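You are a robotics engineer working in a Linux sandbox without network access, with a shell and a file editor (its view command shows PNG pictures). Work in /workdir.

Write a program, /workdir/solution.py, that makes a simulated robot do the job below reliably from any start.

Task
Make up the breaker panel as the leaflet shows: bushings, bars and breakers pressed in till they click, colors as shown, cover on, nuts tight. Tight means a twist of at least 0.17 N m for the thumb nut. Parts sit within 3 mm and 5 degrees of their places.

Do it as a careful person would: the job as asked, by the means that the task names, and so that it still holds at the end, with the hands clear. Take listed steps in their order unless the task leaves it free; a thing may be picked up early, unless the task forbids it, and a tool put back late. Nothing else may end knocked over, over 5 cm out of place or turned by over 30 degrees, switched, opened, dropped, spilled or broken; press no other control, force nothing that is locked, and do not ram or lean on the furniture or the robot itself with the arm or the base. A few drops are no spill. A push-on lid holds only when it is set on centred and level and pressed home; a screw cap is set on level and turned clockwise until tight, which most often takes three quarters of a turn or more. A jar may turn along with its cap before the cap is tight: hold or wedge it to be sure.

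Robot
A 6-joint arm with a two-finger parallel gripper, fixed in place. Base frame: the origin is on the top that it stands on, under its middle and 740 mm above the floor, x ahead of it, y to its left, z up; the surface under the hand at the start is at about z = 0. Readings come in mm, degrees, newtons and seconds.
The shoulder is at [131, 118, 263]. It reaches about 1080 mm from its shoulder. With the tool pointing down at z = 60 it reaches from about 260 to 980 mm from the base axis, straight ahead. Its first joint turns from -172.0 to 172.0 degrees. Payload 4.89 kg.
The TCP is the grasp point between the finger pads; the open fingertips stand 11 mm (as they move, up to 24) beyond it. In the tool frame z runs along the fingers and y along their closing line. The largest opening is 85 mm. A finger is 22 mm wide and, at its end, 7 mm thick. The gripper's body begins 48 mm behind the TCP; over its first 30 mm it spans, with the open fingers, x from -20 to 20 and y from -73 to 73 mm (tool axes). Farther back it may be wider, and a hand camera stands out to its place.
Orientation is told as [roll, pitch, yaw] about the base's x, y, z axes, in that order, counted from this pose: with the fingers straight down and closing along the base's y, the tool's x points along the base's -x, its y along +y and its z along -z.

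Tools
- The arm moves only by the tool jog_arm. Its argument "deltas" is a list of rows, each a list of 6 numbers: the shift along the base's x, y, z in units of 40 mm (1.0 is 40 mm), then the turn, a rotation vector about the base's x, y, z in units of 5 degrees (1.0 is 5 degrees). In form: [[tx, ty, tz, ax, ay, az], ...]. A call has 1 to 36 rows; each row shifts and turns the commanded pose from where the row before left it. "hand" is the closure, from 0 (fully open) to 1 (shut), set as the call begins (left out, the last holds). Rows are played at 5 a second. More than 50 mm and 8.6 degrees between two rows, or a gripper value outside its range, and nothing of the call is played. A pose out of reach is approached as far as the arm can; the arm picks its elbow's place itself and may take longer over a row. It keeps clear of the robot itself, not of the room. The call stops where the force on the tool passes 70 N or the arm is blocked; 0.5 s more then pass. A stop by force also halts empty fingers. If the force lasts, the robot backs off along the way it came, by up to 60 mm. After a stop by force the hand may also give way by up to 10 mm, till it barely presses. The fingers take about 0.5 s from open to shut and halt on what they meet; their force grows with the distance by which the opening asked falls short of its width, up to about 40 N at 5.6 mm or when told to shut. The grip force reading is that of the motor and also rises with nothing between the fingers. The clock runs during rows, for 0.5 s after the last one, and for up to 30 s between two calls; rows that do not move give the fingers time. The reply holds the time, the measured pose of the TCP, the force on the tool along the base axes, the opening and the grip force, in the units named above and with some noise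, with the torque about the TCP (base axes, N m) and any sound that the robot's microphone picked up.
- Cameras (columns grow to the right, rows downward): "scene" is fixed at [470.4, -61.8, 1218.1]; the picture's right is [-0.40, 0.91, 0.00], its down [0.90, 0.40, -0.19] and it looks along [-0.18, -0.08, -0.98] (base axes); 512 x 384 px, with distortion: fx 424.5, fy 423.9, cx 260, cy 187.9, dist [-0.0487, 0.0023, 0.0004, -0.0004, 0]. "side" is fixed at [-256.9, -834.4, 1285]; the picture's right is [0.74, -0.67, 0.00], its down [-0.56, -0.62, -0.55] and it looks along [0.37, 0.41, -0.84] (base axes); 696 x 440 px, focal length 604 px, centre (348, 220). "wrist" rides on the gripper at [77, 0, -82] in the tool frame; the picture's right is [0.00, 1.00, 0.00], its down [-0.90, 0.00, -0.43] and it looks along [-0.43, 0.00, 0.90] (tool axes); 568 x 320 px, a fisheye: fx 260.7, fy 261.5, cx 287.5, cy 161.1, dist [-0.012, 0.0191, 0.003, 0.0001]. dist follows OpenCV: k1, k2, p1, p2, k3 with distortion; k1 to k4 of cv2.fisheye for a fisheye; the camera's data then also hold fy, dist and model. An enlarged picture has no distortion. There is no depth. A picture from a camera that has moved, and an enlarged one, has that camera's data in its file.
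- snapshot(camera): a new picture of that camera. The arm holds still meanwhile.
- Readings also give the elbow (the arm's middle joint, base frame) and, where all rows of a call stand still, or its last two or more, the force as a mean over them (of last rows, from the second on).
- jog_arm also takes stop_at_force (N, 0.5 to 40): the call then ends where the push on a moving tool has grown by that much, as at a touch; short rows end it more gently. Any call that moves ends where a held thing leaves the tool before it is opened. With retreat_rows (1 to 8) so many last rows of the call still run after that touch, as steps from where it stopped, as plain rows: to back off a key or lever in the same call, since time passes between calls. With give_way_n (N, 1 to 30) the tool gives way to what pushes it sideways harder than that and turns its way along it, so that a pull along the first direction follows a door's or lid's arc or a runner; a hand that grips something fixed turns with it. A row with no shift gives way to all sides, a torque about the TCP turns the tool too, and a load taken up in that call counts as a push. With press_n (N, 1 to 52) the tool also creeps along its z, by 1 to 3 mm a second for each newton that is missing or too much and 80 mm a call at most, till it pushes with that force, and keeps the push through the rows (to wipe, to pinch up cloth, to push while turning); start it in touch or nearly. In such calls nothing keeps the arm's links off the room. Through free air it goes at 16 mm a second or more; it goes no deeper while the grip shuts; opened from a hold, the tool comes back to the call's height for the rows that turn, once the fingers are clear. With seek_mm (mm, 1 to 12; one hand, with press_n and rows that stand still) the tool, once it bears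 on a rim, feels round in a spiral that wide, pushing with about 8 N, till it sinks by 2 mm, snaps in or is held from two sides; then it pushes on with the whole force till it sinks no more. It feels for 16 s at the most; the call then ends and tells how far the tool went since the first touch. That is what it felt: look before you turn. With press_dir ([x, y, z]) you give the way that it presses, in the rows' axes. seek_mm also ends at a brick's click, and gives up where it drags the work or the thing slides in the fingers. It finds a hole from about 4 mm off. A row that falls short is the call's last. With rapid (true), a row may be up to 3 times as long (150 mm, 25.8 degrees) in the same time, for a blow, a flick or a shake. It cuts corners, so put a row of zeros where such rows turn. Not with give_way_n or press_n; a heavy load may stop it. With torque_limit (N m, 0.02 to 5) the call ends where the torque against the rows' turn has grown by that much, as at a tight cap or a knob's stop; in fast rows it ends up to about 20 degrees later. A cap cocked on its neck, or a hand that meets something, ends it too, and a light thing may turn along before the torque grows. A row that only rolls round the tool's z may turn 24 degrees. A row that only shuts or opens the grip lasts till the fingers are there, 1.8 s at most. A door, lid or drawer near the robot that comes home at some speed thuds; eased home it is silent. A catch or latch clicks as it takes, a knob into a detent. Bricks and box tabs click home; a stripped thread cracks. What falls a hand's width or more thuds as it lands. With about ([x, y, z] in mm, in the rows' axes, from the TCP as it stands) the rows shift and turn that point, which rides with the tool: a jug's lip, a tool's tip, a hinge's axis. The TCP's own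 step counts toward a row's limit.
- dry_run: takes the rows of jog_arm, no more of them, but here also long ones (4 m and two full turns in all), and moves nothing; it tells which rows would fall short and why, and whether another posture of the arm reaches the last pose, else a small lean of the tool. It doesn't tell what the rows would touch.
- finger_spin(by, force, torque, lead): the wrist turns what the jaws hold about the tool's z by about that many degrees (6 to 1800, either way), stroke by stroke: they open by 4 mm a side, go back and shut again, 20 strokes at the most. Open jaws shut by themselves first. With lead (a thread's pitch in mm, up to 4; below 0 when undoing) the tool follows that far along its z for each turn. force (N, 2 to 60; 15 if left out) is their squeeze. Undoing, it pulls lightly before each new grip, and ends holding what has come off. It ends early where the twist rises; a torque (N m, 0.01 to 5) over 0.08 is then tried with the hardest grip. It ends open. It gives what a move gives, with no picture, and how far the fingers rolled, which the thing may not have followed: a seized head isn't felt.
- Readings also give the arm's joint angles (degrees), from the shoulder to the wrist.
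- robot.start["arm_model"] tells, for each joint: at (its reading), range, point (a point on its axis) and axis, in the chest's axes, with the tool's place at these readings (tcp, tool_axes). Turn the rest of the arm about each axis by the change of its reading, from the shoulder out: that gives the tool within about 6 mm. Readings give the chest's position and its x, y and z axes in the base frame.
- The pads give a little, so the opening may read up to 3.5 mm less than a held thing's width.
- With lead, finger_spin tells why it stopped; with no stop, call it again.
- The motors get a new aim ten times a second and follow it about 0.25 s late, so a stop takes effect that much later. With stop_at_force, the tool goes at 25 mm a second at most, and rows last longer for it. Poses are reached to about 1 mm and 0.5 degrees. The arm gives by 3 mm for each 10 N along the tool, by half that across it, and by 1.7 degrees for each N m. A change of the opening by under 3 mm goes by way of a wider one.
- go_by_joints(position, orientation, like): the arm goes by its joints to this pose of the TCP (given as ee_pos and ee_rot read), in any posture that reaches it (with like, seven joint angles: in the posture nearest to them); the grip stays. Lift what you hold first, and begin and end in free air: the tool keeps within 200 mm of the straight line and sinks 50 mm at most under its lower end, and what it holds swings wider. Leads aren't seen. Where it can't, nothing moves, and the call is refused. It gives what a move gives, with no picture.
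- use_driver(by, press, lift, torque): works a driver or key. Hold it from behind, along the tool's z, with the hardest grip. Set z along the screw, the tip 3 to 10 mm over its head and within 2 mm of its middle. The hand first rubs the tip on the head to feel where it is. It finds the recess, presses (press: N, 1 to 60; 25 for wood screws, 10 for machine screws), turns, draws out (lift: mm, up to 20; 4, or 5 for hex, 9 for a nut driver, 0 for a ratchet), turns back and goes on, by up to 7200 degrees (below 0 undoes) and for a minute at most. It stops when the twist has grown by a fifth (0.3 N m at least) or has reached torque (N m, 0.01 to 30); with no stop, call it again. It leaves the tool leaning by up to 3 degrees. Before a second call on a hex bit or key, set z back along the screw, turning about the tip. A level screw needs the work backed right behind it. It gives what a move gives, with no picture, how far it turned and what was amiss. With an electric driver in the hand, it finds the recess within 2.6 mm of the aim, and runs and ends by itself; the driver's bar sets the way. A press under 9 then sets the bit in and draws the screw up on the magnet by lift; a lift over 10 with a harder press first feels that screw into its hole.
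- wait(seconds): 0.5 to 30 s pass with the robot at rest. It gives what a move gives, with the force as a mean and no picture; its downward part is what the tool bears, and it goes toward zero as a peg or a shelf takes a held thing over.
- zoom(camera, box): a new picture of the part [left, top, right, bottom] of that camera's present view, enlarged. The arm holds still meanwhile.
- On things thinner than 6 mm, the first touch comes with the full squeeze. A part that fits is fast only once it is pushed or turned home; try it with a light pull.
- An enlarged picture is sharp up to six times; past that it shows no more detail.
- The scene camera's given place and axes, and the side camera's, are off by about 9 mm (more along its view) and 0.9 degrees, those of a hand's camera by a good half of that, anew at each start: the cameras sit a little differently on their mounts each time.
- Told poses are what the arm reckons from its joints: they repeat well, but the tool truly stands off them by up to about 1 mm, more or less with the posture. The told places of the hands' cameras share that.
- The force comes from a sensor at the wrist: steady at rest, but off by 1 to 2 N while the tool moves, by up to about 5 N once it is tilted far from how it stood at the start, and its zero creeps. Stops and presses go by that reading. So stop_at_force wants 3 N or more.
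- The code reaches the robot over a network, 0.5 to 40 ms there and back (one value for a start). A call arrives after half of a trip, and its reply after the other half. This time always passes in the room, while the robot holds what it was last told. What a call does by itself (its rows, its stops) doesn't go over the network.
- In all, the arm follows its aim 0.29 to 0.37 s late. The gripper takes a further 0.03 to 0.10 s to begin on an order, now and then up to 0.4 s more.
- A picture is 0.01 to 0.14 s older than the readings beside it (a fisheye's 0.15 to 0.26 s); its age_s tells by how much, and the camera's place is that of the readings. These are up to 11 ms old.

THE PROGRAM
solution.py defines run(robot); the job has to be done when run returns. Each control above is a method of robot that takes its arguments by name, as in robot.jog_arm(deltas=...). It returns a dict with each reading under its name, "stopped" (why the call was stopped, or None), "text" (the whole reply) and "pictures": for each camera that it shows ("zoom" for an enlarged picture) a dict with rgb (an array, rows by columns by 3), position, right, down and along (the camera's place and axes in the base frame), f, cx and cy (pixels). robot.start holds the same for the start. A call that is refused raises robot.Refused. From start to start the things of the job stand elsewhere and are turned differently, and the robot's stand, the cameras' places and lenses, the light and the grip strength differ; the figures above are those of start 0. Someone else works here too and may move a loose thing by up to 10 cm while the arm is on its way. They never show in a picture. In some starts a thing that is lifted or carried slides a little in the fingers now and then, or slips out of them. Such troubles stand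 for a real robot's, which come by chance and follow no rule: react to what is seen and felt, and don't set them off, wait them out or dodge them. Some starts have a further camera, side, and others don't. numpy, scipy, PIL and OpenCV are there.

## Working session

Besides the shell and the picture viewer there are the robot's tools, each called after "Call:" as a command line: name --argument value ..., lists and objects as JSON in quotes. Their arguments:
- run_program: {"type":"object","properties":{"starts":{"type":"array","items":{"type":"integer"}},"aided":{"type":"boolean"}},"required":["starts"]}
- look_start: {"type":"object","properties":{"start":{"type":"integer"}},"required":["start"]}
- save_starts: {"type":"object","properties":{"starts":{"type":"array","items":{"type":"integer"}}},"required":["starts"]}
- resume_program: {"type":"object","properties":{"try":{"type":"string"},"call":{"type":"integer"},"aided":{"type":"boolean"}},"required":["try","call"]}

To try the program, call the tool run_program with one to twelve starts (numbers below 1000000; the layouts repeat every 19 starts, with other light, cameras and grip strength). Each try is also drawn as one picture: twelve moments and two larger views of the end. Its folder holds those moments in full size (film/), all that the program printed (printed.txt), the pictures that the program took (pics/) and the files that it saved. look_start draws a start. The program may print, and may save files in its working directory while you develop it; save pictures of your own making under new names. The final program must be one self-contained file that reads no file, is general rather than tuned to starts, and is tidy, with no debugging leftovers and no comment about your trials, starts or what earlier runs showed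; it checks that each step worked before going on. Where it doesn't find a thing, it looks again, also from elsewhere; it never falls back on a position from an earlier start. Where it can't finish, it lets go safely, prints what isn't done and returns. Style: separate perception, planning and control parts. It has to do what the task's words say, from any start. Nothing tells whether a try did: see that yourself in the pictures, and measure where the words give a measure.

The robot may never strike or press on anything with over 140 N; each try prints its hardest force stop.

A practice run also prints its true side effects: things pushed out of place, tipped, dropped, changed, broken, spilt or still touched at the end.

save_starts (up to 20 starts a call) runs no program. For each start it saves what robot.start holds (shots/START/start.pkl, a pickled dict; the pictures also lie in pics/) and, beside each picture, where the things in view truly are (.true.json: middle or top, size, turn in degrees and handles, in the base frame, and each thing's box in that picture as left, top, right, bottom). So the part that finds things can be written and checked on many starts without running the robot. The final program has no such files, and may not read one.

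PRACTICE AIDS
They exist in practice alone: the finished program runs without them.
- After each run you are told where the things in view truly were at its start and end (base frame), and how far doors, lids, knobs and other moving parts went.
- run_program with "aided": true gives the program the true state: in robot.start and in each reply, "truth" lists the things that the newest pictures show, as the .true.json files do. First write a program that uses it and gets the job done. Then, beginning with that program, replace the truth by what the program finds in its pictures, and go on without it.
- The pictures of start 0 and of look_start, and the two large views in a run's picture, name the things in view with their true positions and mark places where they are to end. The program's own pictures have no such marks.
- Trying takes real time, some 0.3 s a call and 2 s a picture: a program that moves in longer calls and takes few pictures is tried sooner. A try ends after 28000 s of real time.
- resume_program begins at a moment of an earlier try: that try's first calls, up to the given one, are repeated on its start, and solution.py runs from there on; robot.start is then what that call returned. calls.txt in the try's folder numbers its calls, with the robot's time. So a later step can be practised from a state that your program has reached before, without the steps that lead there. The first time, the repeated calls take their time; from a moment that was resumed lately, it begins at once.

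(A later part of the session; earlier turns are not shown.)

```bash
cd /workdir && wc -l src/*.py && cat src/a_geometry.py src/b_models.py
```

```text
   204 src/a_geometry.py
   272 src/b_models.py
   562 src/c_perception.py
   470 src/d_planning.py
   171 src/e_control.py
   555 src/f_job.py
  2234 total
"""Assemble the kitchen breaker panel from its leaflet.

The parts of this file: geometry, models, perception, planning, control, the job.
Lengths are in mm, angles in degrees, forces in N; poses are 4 x 4 matrices in the base frame.
"""
import copy
import functools
import itertools
from collections import Counter
from dataclasses import dataclass, field

import cv2
import numpy as np
from scipy.optimize import least_squares
from scipy.spatial import ConvexHull
from scipy.spatial.distance import cdist
from scipy.spatial.transform import Rotation, Slerp


# ======================================================================================
# Geometry
# ======================================================================================

TOOL_DOWN = np.diag([-1.0, 1.0, -1.0, 1.0])
UP = np.array([0.0, 0.0, 1.0])


def shift(x=0.0, y=0.0, z=0.0):
    pose = np.eye(4)
    pose[:3, 3] = x, y, z
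    return pose


def turn(axes, degrees):
    pose = np.eye(4)
    pose[:3, :3] = Rotation.from_euler(axes, degrees, degrees=True).as_matrix()
    return pose


def nudge(six):
    """Pose from a shift and a rotation vector."""
    pose = shift(*six[:3])
    pose[:3, :3] = Rotation.from_rotvec(six[3:], degrees=True).as_matrix()
    return pose


def inverse(pose):
    return np.linalg.inv(pose)


def apply(pose, points):
    return np.asarray(points, float) @ pose[:3, :3].T + pose[:3, 3]


def raised(pose, dz):
    return shift(z=dz) @ pose


def backed(tool, dz):
    """A pose of the tool raised by the steepest way that is square to its closing line."""
    way = UP - tool[2, 1] * tool[:3, 1]
    return shift(*(dz * way / way[2])) @ tool


def resting(up):
    """The least turn that makes a direction point straight up."""
    pose = np.eye(4)
    pose[:3, :3] = Rotation.align_vectors(UP, up)[0].as_matrix()
    return pose


def heading(pose):
    return float(np.degrees(np.arctan2(pose[1, 0], pose[0, 0])))


def tilt(pose):
    return float(np.degrees(np.arccos(np.clip(pose[2, 2], -1, 1))))


def wrap(degrees):
    return (degrees + 180.0) % 360.0 - 180.0


def difference(start, goal):
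    """Shift and rotation vector, along the base axes, that lead from one pose to another."""
    spin = Rotation.from_matrix(goal[:3, :3] @ start[:3, :3].T).as_rotvec(degrees=True)
    return np.r_[goal[:3, 3] - start[:3, 3], spin]


def apart(first, second):
    """Distance and angle between two poses."""
    step = difference(first, second)
    return float(np.linalg.norm(step[:3])), float(np.linalg.norm(step[3:]))


def unit(vectors):
    return vectors / np.maximum(np.linalg.norm(vectors, axis=-1, keepdims=True), 1e-9)


def lattice(xs, ys, zs):
    return np.array(list(itertools.product(np.atleast_1d(xs), np.atleast_1d(ys), np.atleast_1d(zs))), float)


def sphere(step):
    """Directions all round, about a step of so many degrees apart."""
    index = np.arange(int(4 * np.pi / np.radians(step) ** 2))
    z, angle = 1 - (2 * index + 1) / len(index), index * np.pi * (3 - np.sqrt(5))
    return np.c_[np.sqrt(1 - z * z) * np.cos(angle), np.sqrt(1 - z * z) * np.sin(angle), z]


class Shape:
    """A rigid thing: solid boxes and drums, the edges that a camera sees, and how it looks.

    Patches tell its looks from above while it is upright, coats those of its solids from any side.
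    """

    def __init__(self, spacing=3.0):
        self.spacing = spacing
        self.boxes, self.drums, self.patches, self.coats = [], [], [], []
        self.points, self.tangents = np.zeros((0, 3)), np.zeros((0, 3))

    def line(self, start, end):
        start, end = np.array(start, float), np.array(end, float)
        count = max(2, int(np.linalg.norm(end - start) / self.spacing + 0.37))
        share = (np.arange(count)[:, None] + 1.0) / (count + 1)
        self.points = np.vstack([self.points, start + share * (end - start)])
        self.tangents = np.vstack([self.tangents, np.tile(unit(end - start), (count, 1))])
        return self

    def frame(self, xs, ys, z):
        for x in xs:
            self.line((x, ys[0], z), (x, ys[1], z))
        for y in ys:
            self.line((xs[0], y, z), (xs[1], y, z))
        return self

    def ring(self, radius, z, centre=(0.0, 0.0)):
        angles = np.linspace(0, 2 * np.pi, max(12, int(8 * radius / self.spacing + 0.37)), endpoint=False)
        cos, sin, zero = np.cos(angles), np.sin(angles), np.zeros_like(angles)
        self.points = np.vstack([self.points, np.c_[centre[0] + radius * cos, centre[1] + radius * sin, zero + z]])
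        self.tangents = np.vstack([self.tangents, np.c_[-sin, cos, zero]])
        return self

    def box(self, xs, ys, zs, look=None):
        self.boxes.append(np.array([xs, ys, zs], float).T)
        if look:
            inner = lattice(*(np.linspace(low, high, 2 * int((high - low) / 16) + 3)[1::2] for low, high in (xs, ys, zs)))
            self.coats.append((look, Shape().box(xs, ys, zs), inner))
        for x, y in itertools.product(xs, ys):
            self.line((x, y, zs[0]), (x, y, zs[1]))
        return self.frame(xs, ys, zs[0]).frame(xs, ys, zs[1])

    def drum(self, radius, zs, look=None):
        self.drums.append((radius, *zs))
        if look:
            self.coats.append((look, Shape().drum(radius, zs), Shape().ring(radius - 2.5, np.mean(zs)).points))
        return self.ring(radius, zs[0]).ring(radius, zs[1])

    def patch(self, look, points):
        self.patches.append((look, np.asarray(points, float)))
        return self

    def entry(self, eye, rays, slack=0.0):
        """At what multiple of each ray from the eye the shape, shrunk by some slack, is first met."""
        rays = np.where(np.abs(rays) < 1e-9, 1e-9, rays)
        spans = []
        for low, high in self.boxes:
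            first, second = (low + slack - eye) / rays, (high - slack - eye) / rays
            spans.append((np.minimum(first, second).max(1), np.maximum(first, second).min(1)))
        for radius, bottom, top in self.drums:
            first, second = (bottom + slack - eye[2]) / rays[:, 2], (top - slack - eye[2]) / rays[:, 2]
            square = (rays[:, :2] ** 2).sum(1)
            nearest = -(rays[:, :2] @ eye[:2]) / square
            half = np.sqrt(np.maximum(nearest ** 2 - (eye[:2] @ eye[:2] - (radius - slack) ** 2) / square, 0))
            spans.append((np.maximum(np.minimum(first, second), nearest - half), np.minimum(np.maximum(first, second), nearest + half)))
        return np.min([np.where(np.maximum(enter, 0) < leave, enter, np.inf) for enter, leave in spans], axis=0)

    def hides(self, points, eye, slack=0.3):
        """Which points have this shape between themselves and the eye (all in the shape's frame)."""
        return self.entry(eye, points - eye, slack) < 1

    def outline(self, eye):
        """Edge points and their directions that are in view from the eye, with the drums' flanks."""
        flanks = Shape(self.spacing / 2)
        for radius, bottom, top in self.drums:
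            if np.hypot(*eye[:2]) > 2 * radius:
                spread = np.arccos(radius / np.hypot(*eye[:2]))
                for angle in np.arctan2(eye[1], eye[0]) + np.array([spread, -spread]):
                    x, y = radius * np.cos(angle), radius * np.sin(angle)
                    flanks.line((x, y, bottom), (x, y, top))
        points, tangents = np.vstack([self.points, flanks.points]), np.vstack([self.tangents, flanks.tangents])
        seen = ~self.hides(points, eye) & (np.abs((unit(eye - points) * tangents).sum(1)) < 0.95)
        return points[seen], tangents[seen]

    def skin(self, eye):
        """For each coated solid its look and those of its inner points that no other solid hides from the eye."""
        found = [(look, points[solid.entry(eye, points - eye) <= self.entry(eye, points - eye) + 1e-3]) for look, solid, points in self.coats]
        return [(look, points) for look, points in found if len(points)]

    def corners(self):
        """Points that span the shape."""
        spans = [lattice(*box.T) for box in self.boxes]
        spans += [Shape().ring(r, bottom).ring(r, top).points for r, bottom, top in self.drums]
        return np.vstack(spans)


# ======================================================================================
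# Models: the parts, the panel, the leaflet and the gripper, each in its own frame
# ======================================================================================

@dataclass(eq=False)
class Kind:
    """A sort of part. Its origin is the middle of its underside, its axes are the panel's once it is fitted."""
    name: str
    family: str
    shape: Shape
    period: float           # it looks the same after this turn about z; 0 for a round part
    grip_width: float
    grip_height: float      # of the fingertips over the underside
    slabs: list             # where else it can be pinched: a frame with the closing line as y, and half sizes
    rests: list             # how it can lie: the regrasps left till it is upright, and the direction that is up
    grip_offset: float = 0.0
    slots: int = 0
    press_point: tuple = (0, 0, 22)

    def __post_init__(self):
        self.corners = self.shape.corners()
        self.bounds = np.array([self.corners.min(0), self.corners.max(0)])
        self.radius = float(np.linalg.norm(self.corners[:, :2], axis=1).max())
        self.size = float(np.linalg.norm(self.corners - self.bounds.mean(0), axis=1).max())
        self.usual_outline = np.mean([len(self.shape.outline(400 * up)[0]) for up in self.attitudes(30)])

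    def headings(self, step):
        return np.arange(0.0, self.period or step, step)

    def symmetries(self):
        return np.arange(0, 360, self.period or 1)

    def attitudes(self, step):
        """The directions of its own that may point up after a fall, so many degrees apart."""
        if self.period == 0:
            return [turn("y", angle)[:3, 2] for angle in np.arange(0, 181, step)]
        ups = sphere(step)
        return ups[ups[:, 2] > 0.8] if self.family == "cover" else ups[ups[:, 1] > 0] if self.period == 180 else ups

    def laid(self, up):
        """Its pose on a level surface, over the origin, with a direction of its own pointing up."""
        pose = resting(up)
        pose[:3, 3] = -np.r_[apply(pose, self.bounds.mean(0))[:2], (self.corners @ up).min()]
        return pose


@dataclass(eq=False)
class Part:
    kind: Kind
    pose: np.ndarray
    score: float = 1.0

    @property
    def middle(self):
        return apply(self.pose, self.kind.bounds.mean(0))

    def off(self, goal):
        """By how much it is off a pose: sideways, in height and in angle."""
        local = inverse(goal) @ self.pose
        angle = min(apart(turn("z", spin), local)[1] for spin in self.kind.symmetries())
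        return np.array([np.hypot(*local[:2, 3]), abs(local[2, 3]), angle])

    def overlaps(self, other):
        """Whether the middle of either lies within the other."""
        for one, two in ((self, other), (other, self)):
            (low, high), point = one.kind.bounds, apply(inverse(one.pose), two.middle)
            if np.all((point > low - [5, 5, 30]) & (point < high + [5, 5, 30])):
                return True
        return False


ACROSS_X, ACROSS_Y, ACROSS_Z = turn("z", 90), np.eye(4), turn("x", 90)


def slab(across, xs, ys, zs):
    low, high = np.array([xs, ys, zs], float).T
    return shift(*(low + high) / 2) @ across, np.abs((high - low) / 2 @ across[:3, :3])


def round_slabs(radius, zs):
    diameter, half = slab(ACROSS_Y, (-3, 3), (-radius, radius), zs)
    return [(turn("z", angle) @ diameter, half) for angle in range(0, 180, 12)]


ROUND_RESTS = [(0, UP)] + [(rank, turn("yz", (slant, angle))[:3, 2]) for angle in range(0, 360, 12)
                           for rank, slant in ((0.3, 20), (1, 90), (1.3, 110))]


def bushing(name, colour, radius):
    shape = Shape(2.0).drum(radius - 1.5, (0, 8), colour).drum(radius + 2, (8, 11), colour).drum(radius, (11, 21.3), colour)
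    shape.ring(radius - 4.1, 0).ring(radius - 4.1, 22).patch(colour, Shape(8).ring(radius - 2, 22).points)
    shape.patch("not " + colour, lattice([-2, 2], [-2, 2], 22)).patch("not " + colour, Shape(12).ring(radius + 14, 22).points)
    slabs = round_slabs(radius + 1, (2, 22)) + [slab(ACROSS_Z, (-radius, radius), (-radius, radius), (0, 22))]
    return Kind(name, "bushing", shape, 0, 2 * radius, 13.0, slabs, ROUND_RESTS)


def thumb_nut():
    shape = Shape(2.0).drum(11.2, (3.5, 14.6), "gold").ring(3.2, 15).patch("gold", Shape(6).ring(7.5, 15).points)
    shape.drums.append((7.0, 0, 3.5))
    shape.patch("pit", [[0, 0, 15]]).patch("not gold", Shape(12).ring(23, 15).points)
    slabs = round_slabs(11.2, (3.5, 14.6)) + [slab(ACROSS_Z, (-6, 6), (-6, 6), (0, 15))]
    return Kind("thumb nut", "nut", shape, 0, 22.4, 6.5, slabs, ROUND_RESTS)


def bar(name, colour, base_look):
    screws = np.linspace(-43, 43, 8)
    shape = Shape(2.5).box((-8, 8), (-55, 55), (0, 13), colour).box((-4.75, 4.75), (-51, 51), (13, 21), "pale")
    for y in screws:
        shape.line((-3.3, y, 22), (3.3, y, 22))
    shape.patch("ink", lattice([-1, 1], screws, 22)).patch("not ink", lattice(0, screws[1:] - 6.1, 22))
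    shape.patch("not dark", lattice(0, screws[1:] - 6.1, 22)).patch("not ink", lattice(0, [-67.5, -55.5, 55.5, 67.5], 22))
    shape.patch(base_look, lattice([-6.5, 6.5], screws, 13))
    slabs = [slab(ACROSS_X, (-8, 8), (-55, 55), (0, 13)), slab(ACROSS_X, (-4.75, 4.75), (-51, 51), (13, 21)),
             slab(ACROSS_Z, (-4.75, 4.75), (-51, 51), (0, 22))]
    rests = [(0, UP)] + [(rank, sign * up) for sign in (-1, 1) for rank, up in ((1, np.array([0, 1, 0])), (2, np.array([1, 0, 0])))]
    return Kind(name, "bar", shape, 180, 9.5, 15.5, slabs, rests)


def breaker(colour, slots):
    half = 12.5 * slots - 0.4
    body, label = ((-37.5, 37.5), (-half, half), (0, 51)), ((-22.3, 22.3), (-half, half), (51, 63))
    shape = Shape(3.0).box(*body, "plain").box(*label, {"white": "pale"}.get(colour, colour)).box((3, 11), (6.1 - half, half - 6.1), (63, 74))
    screws = [0.0] if slots == 1 else [-12.5, 12.5]
    for y in screws:
        shape.ring(2.9, 53, (-30.7, y)).line((37.5, y - 2.5, 0), (37.5, y - 2.5, 19)).line((37.5, y + 2.5, 0), (37.5, y + 2.5, 19))
    across = np.linspace(3.5 - half, half - 3.5, 1 + slots)
    ends = np.vstack([lattice([-35, -26, 27, 34], across, 51), lattice(7, across / 3, 74)])
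    shape.patch(colour, lattice([-21, -2, 0], across, 63)).patch(colour, lattice([15, 21], across, 63))
    shape.patch("dull", ends).patch("not chalk", ends).patch("near spot", lattice(-30.7, screws, 53))
    shape.patch("near ink" if colour in ("yellow", "white") else "near chalk", lattice([-15, -10], [-5, 0, 5], 63))
    if colour != "slate":
        shape.patch("not " + colour, ends)
    slabs = [slab(ACROSS_X, *body), slab(ACROSS_Y, *body[:2], (0, 63)), slab(ACROSS_X, *label),
             slab(ACROSS_Z, (-22.3, 0), (-half, half), (0, 63)), slab(ACROSS_Z, (23, 37.5), *body[1:])]
    rests = [(0, UP)] + [(1, sign * np.eye(3)[axis]) for sign in (-1, 1) for axis in (0, 1)]
    name = "main breaker" if colour == "slate" else colour + " breaker"
    return Kind(name, "breaker", shape, 360, 44.6, 54.5, slabs, rests, slots=slots, press_point=(-10, 0, 63))


def panel_cover():
    shape = Shape(6.0).frame((-100, 114), (-167, 167), 2).frame((-23, 23), (-140, 140), 2)
    shape.boxes.append(np.array([[-100, -167, 0], [114, 167, 2]], float))
    shape.frame((61.5, 91.3), (-150, -61), 2).frame((-89.5, -39), (45, 156), 2)
    handles = [(xs, (-30, 30), (2, 21.5)) for xs in ((33.3, 46.7), (-46.7, -33.3))]
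    shape.box(*handles[0]).box(*handles[1]).ring(3.3, 2, (0, STUD_Y)).ring(3.3, 2, (0, -STUD_Y))
    shape.patch("yellow", lattice([65, 88], [-146, -105, -65], 2)).patch("dull", lattice([-40, 40], [-26, 0, 26], 22))
    shape.patch("light", lattice([-86, -42], [49, 100, 152], 2))
    shape.patch("not yellow", [[56, -105, 2], [97, -105, 2], [76, -156, 2], [76, -55, 2]])
    return Kind("cover", "cover", shape, 360, 13.4, 5.0, [slab(ACROSS_X, *handle) for handle in handles], [(0, UP)], grip_offset=40.0)


# The panel's origin is on the table, midway between its studs; x points to the row of holes.
FLOOR_Z, DECK_Z, RIM_Z, COVER_Z, NUT_Z, STUD_TOP_Z, STUD_Y = 20.0, 27.0, 82.0, 84.7, 87.1, 100.0, 153.0
SLOT_PITCH = 25.4
SLOT_Y = SLOT_PITCH * np.arange(5, -6, -1)
HOLES = [(74.0, y) for y in (115.0, 50.0, -8.0, -66.0, -124.0)]
BAR_SEATS = [(-69.0, 72.0), (-69.0, -72.0)]
DIGITS = np.c_[[-20.5, -20.15, -19.9, -20.1, -19.85, -20.05, -18.85, -20.05, -20.0, -20.25, -20.5],
               SLOT_Y + [0.4, 0.15, -0.1, -0.1, 0.35, 0.45, 0.2, 0.25, 0.15, -0.2, 0.3], np.full(11, 26.7)]

FEEDER_BUSHING, CABLE_BUSHING = bushing("feeder bushing", "blue", 15.0), bushing("cable bushing", "red", 12.0)
NEUTRAL_BAR, GROUND_BAR = bar("neutral bar", "pale", "not near green"), bar("ground bar", "green", "near green")
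BREAKERS = {colour: breaker(colour, slots) for colour, slots in
            (("slate", 2), ("red", 2), ("yellow", 1), ("blue", 1), ("white", 1), ("green", 1))}
COVER, NUT = panel_cover(), thumb_nut()


def panel_shape():
    shape = Shape(8.0).box((-108, 122), (-177, 177), (0, FLOOR_Z)).box((-43, 43), (-144, 144), (0, DECK_Z))
    shape.box((-97, -95), (-165, 165), (0, RIM_Z)).box((109, 111), (-165, 165), (0, RIM_Z)).box((17, 31), (-128, 128), (0, 41))
    for sign in (-1, 1):
        shape.box((-97, 111), sorted((163 * sign, 165 * sign)), (0, RIM_Z)).box(sorted((39 * sign, 43 * sign)), (-144, 144), (0, 35))
        shape.box((-12, 12), sorted((145 * sign, 163 * sign)), (70, 83)).box((-3, 3), sorted((150 * sign, 156 * sign)), (RIM_Z, STUD_TOP_Z))
        for x, y in BAR_SEATS:
            shape.box((x - 11, x + 11), sorted((y + 41 * sign, y + 58.5 * sign)), (0, DECK_Z))
    shape.patch("near chalk", DIGITS).patch("dark", lattice([-33, -4, 6], SLOT_Y[::2], DECK_Z))
    return shape.patch("near copper", lattice(24, SLOT_Y, 41))


def panel_floor():
    """The edges that tell one slot from the next: the holes, the bars' guides and the ends of the deck and the box."""
    shape = Shape(3.0)
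    shape.boxes = PANEL.boxes
    for hole, radius in zip(HOLES, (13.7, 10.7, 10.7, 10.7, 10.7)):
        shape.ring(radius, FLOOR_Z, hole)
    for (x, y), end, side in itertools.product(BAR_SEATS, (-1, 1), (-1, 1)):
        shape.line((x + 11 * side, y + 41 * end, DECK_Z), (x + 11 * side, y + 58.5 * end, DECK_Z))
        shape.line((x + 11 * side, y + 58.5 * end, DECK_Z), (x, y + 58.5 * end, DECK_Z))
    for end in (-1, 1):
        shape.line((-97, 165 * end, RIM_Z), (111, 165 * end, RIM_Z)).line((-39, 144 * end, DECK_Z), (39, 144 * end, DECK_Z))
    return shape


PANEL = panel_shape()
PANEL_FLOOR = panel_floor()

# The leaflet's x runs up the sheet from the table, its y to the left; it leans back on a stand.
LEAFLET_LEAN = turn("y", -60.0)
LEAFLET_VIEW_MIDDLE = np.array([51.0, -101.4, 0.0])
LEAFLET_SLOTS = lattice(45.5, -101.4 + SLOT_Y * 0.2945, 0)


def leaflet_shape():
    shape = Shape(5.0).frame((16.5, 85), (-154.2, -48.7), 0).frame((42.5, 55.5), (-142.5, -60.2), 0)
    shape.frame((66.5, 75.5), (-145.7, -118.7), 0).frame((23, 37.5), (-87.7, -55.7), 0)
    shape.ring(3.6, 0, (49, -56.2)).ring(3.6, 0, (49, -146.5))
    shape.boxes.append(np.array([[0, -210, -8], [306, 210, 0]], float))
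    shape.patch("near yellow", lattice(71, [-141, -132, -123], 0))
    shape.patch("not light", np.vstack([lattice(22, [-148, -125, -100], 0), lattice(79, [-110, -85, -55], 0),
                                        lattice([50, 71], [110, 130], 0), lattice(228, [115, 150, 180], 0)]))
    return shape.patch("light", np.vstack([lattice([22, 50, 79], [-190, -163, -40, 25, 180], 0),
                                           lattice(290, [-60, -130, -200], 0)]))


LEAFLET = leaflet_shape()

CAMERA_IN_TOOL = np.array([[0, -0.9035, -0.4286, 77], [1, 0, 0, 0], [0, -0.4286, 0.9035, -81.6], [0, 0, 0, 1]])
CAMERA_HOUSING = Shape(12.0).box((38, 106), (-16, 16), (-120, -78))
PEDESTAL = Shape(20.0).box((-130, 155), (-220, 130), (68, 102))
TABLE = Shape(1000.0).box((-1500, 1500), (-1500, 1500), (-50, 0))


def fingertip_reach(opening):
    """How far the fingertips stand beyond the TCP."""
    return float(np.interp(opening, [17, 25, 34.5, 42.5, 55, 68.5, 77, 85], [24.2, 23.9, 23, 22.2, 19.7, 16.6, 13.7, 10.7]))


def gripper_shape(opening):
    tip, shape = fingertip_reach(opening), Shape(7.0)
    steps = [(11, 0, 7, 0, 37.5), (7.5, 7, 13.5, 6, 38), (14, 0, 24, 36, 41), (14, 5, 33, 41, 47),
             (14, 5, 42, 47, 55), (14, 5, 56, 55, 72)]
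    for side, (half, inner, outer, low, high) in itertools.product((-1, 1), steps):
        across = sorted(side * min(opening / 2 + depth, 73) for depth in (inner, outer))
        shape.box((-half, half), across, (tip - high, tip - low))
    shape.spacing = 14.0
    shape.box((-14, 14), (-73, 73), (-92, -55)).box((-20, 20), (-42, 42), (-100, -48))
    return shape.box((-38, 38), (-38, 38), (-160, -100)).box((-56, -28), (-19, 19), (-122, -82))


class Scene:
    """What stands where."""

    def __init__(self):
        self.panel = self.leaflet = None
        self.ground = None      # the lines that bound the stretch of table which the parts were found on
        self.loose, self.fitted = [], []
        self.failed = []        # poses of the tool at which taking hold did not work out

    @property
    def table(self):
        return shift(z=0 if self.panel is None else self.panel[2, 3])

    def fixtures(self):
        known = [(PEDESTAL, np.eye(4)), (PANEL, self.panel), (LEAFLET, self.leaflet)]
        return [(shape, pose) for shape, pose in known if pose is not None]

    def things(self, without=None, table=True):
        parts = [(part.kind.shape, part.pose) for part in self.loose + self.fitted if part is not without]
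        return [(TABLE, self.table)] * table + self.fixtures() + parts

    def stands(self, part):
        """Whether a part stands upright on the table."""
        return tilt(part.pose) < 0.1 and abs(part.pose[2, 3] - self.table[2, 3]) < 0.1

    def has_failed(self, tool):
        return any(np.all(np.less(apart(tool, other), (5, 6))) for other in self.failed)

    def within_ground(self, points):
        """How far points lie inside the ground's outline."""
        return -(points[..., :2] @ self.ground[:, :2].T + self.ground[:, 2]).max(-1)
```

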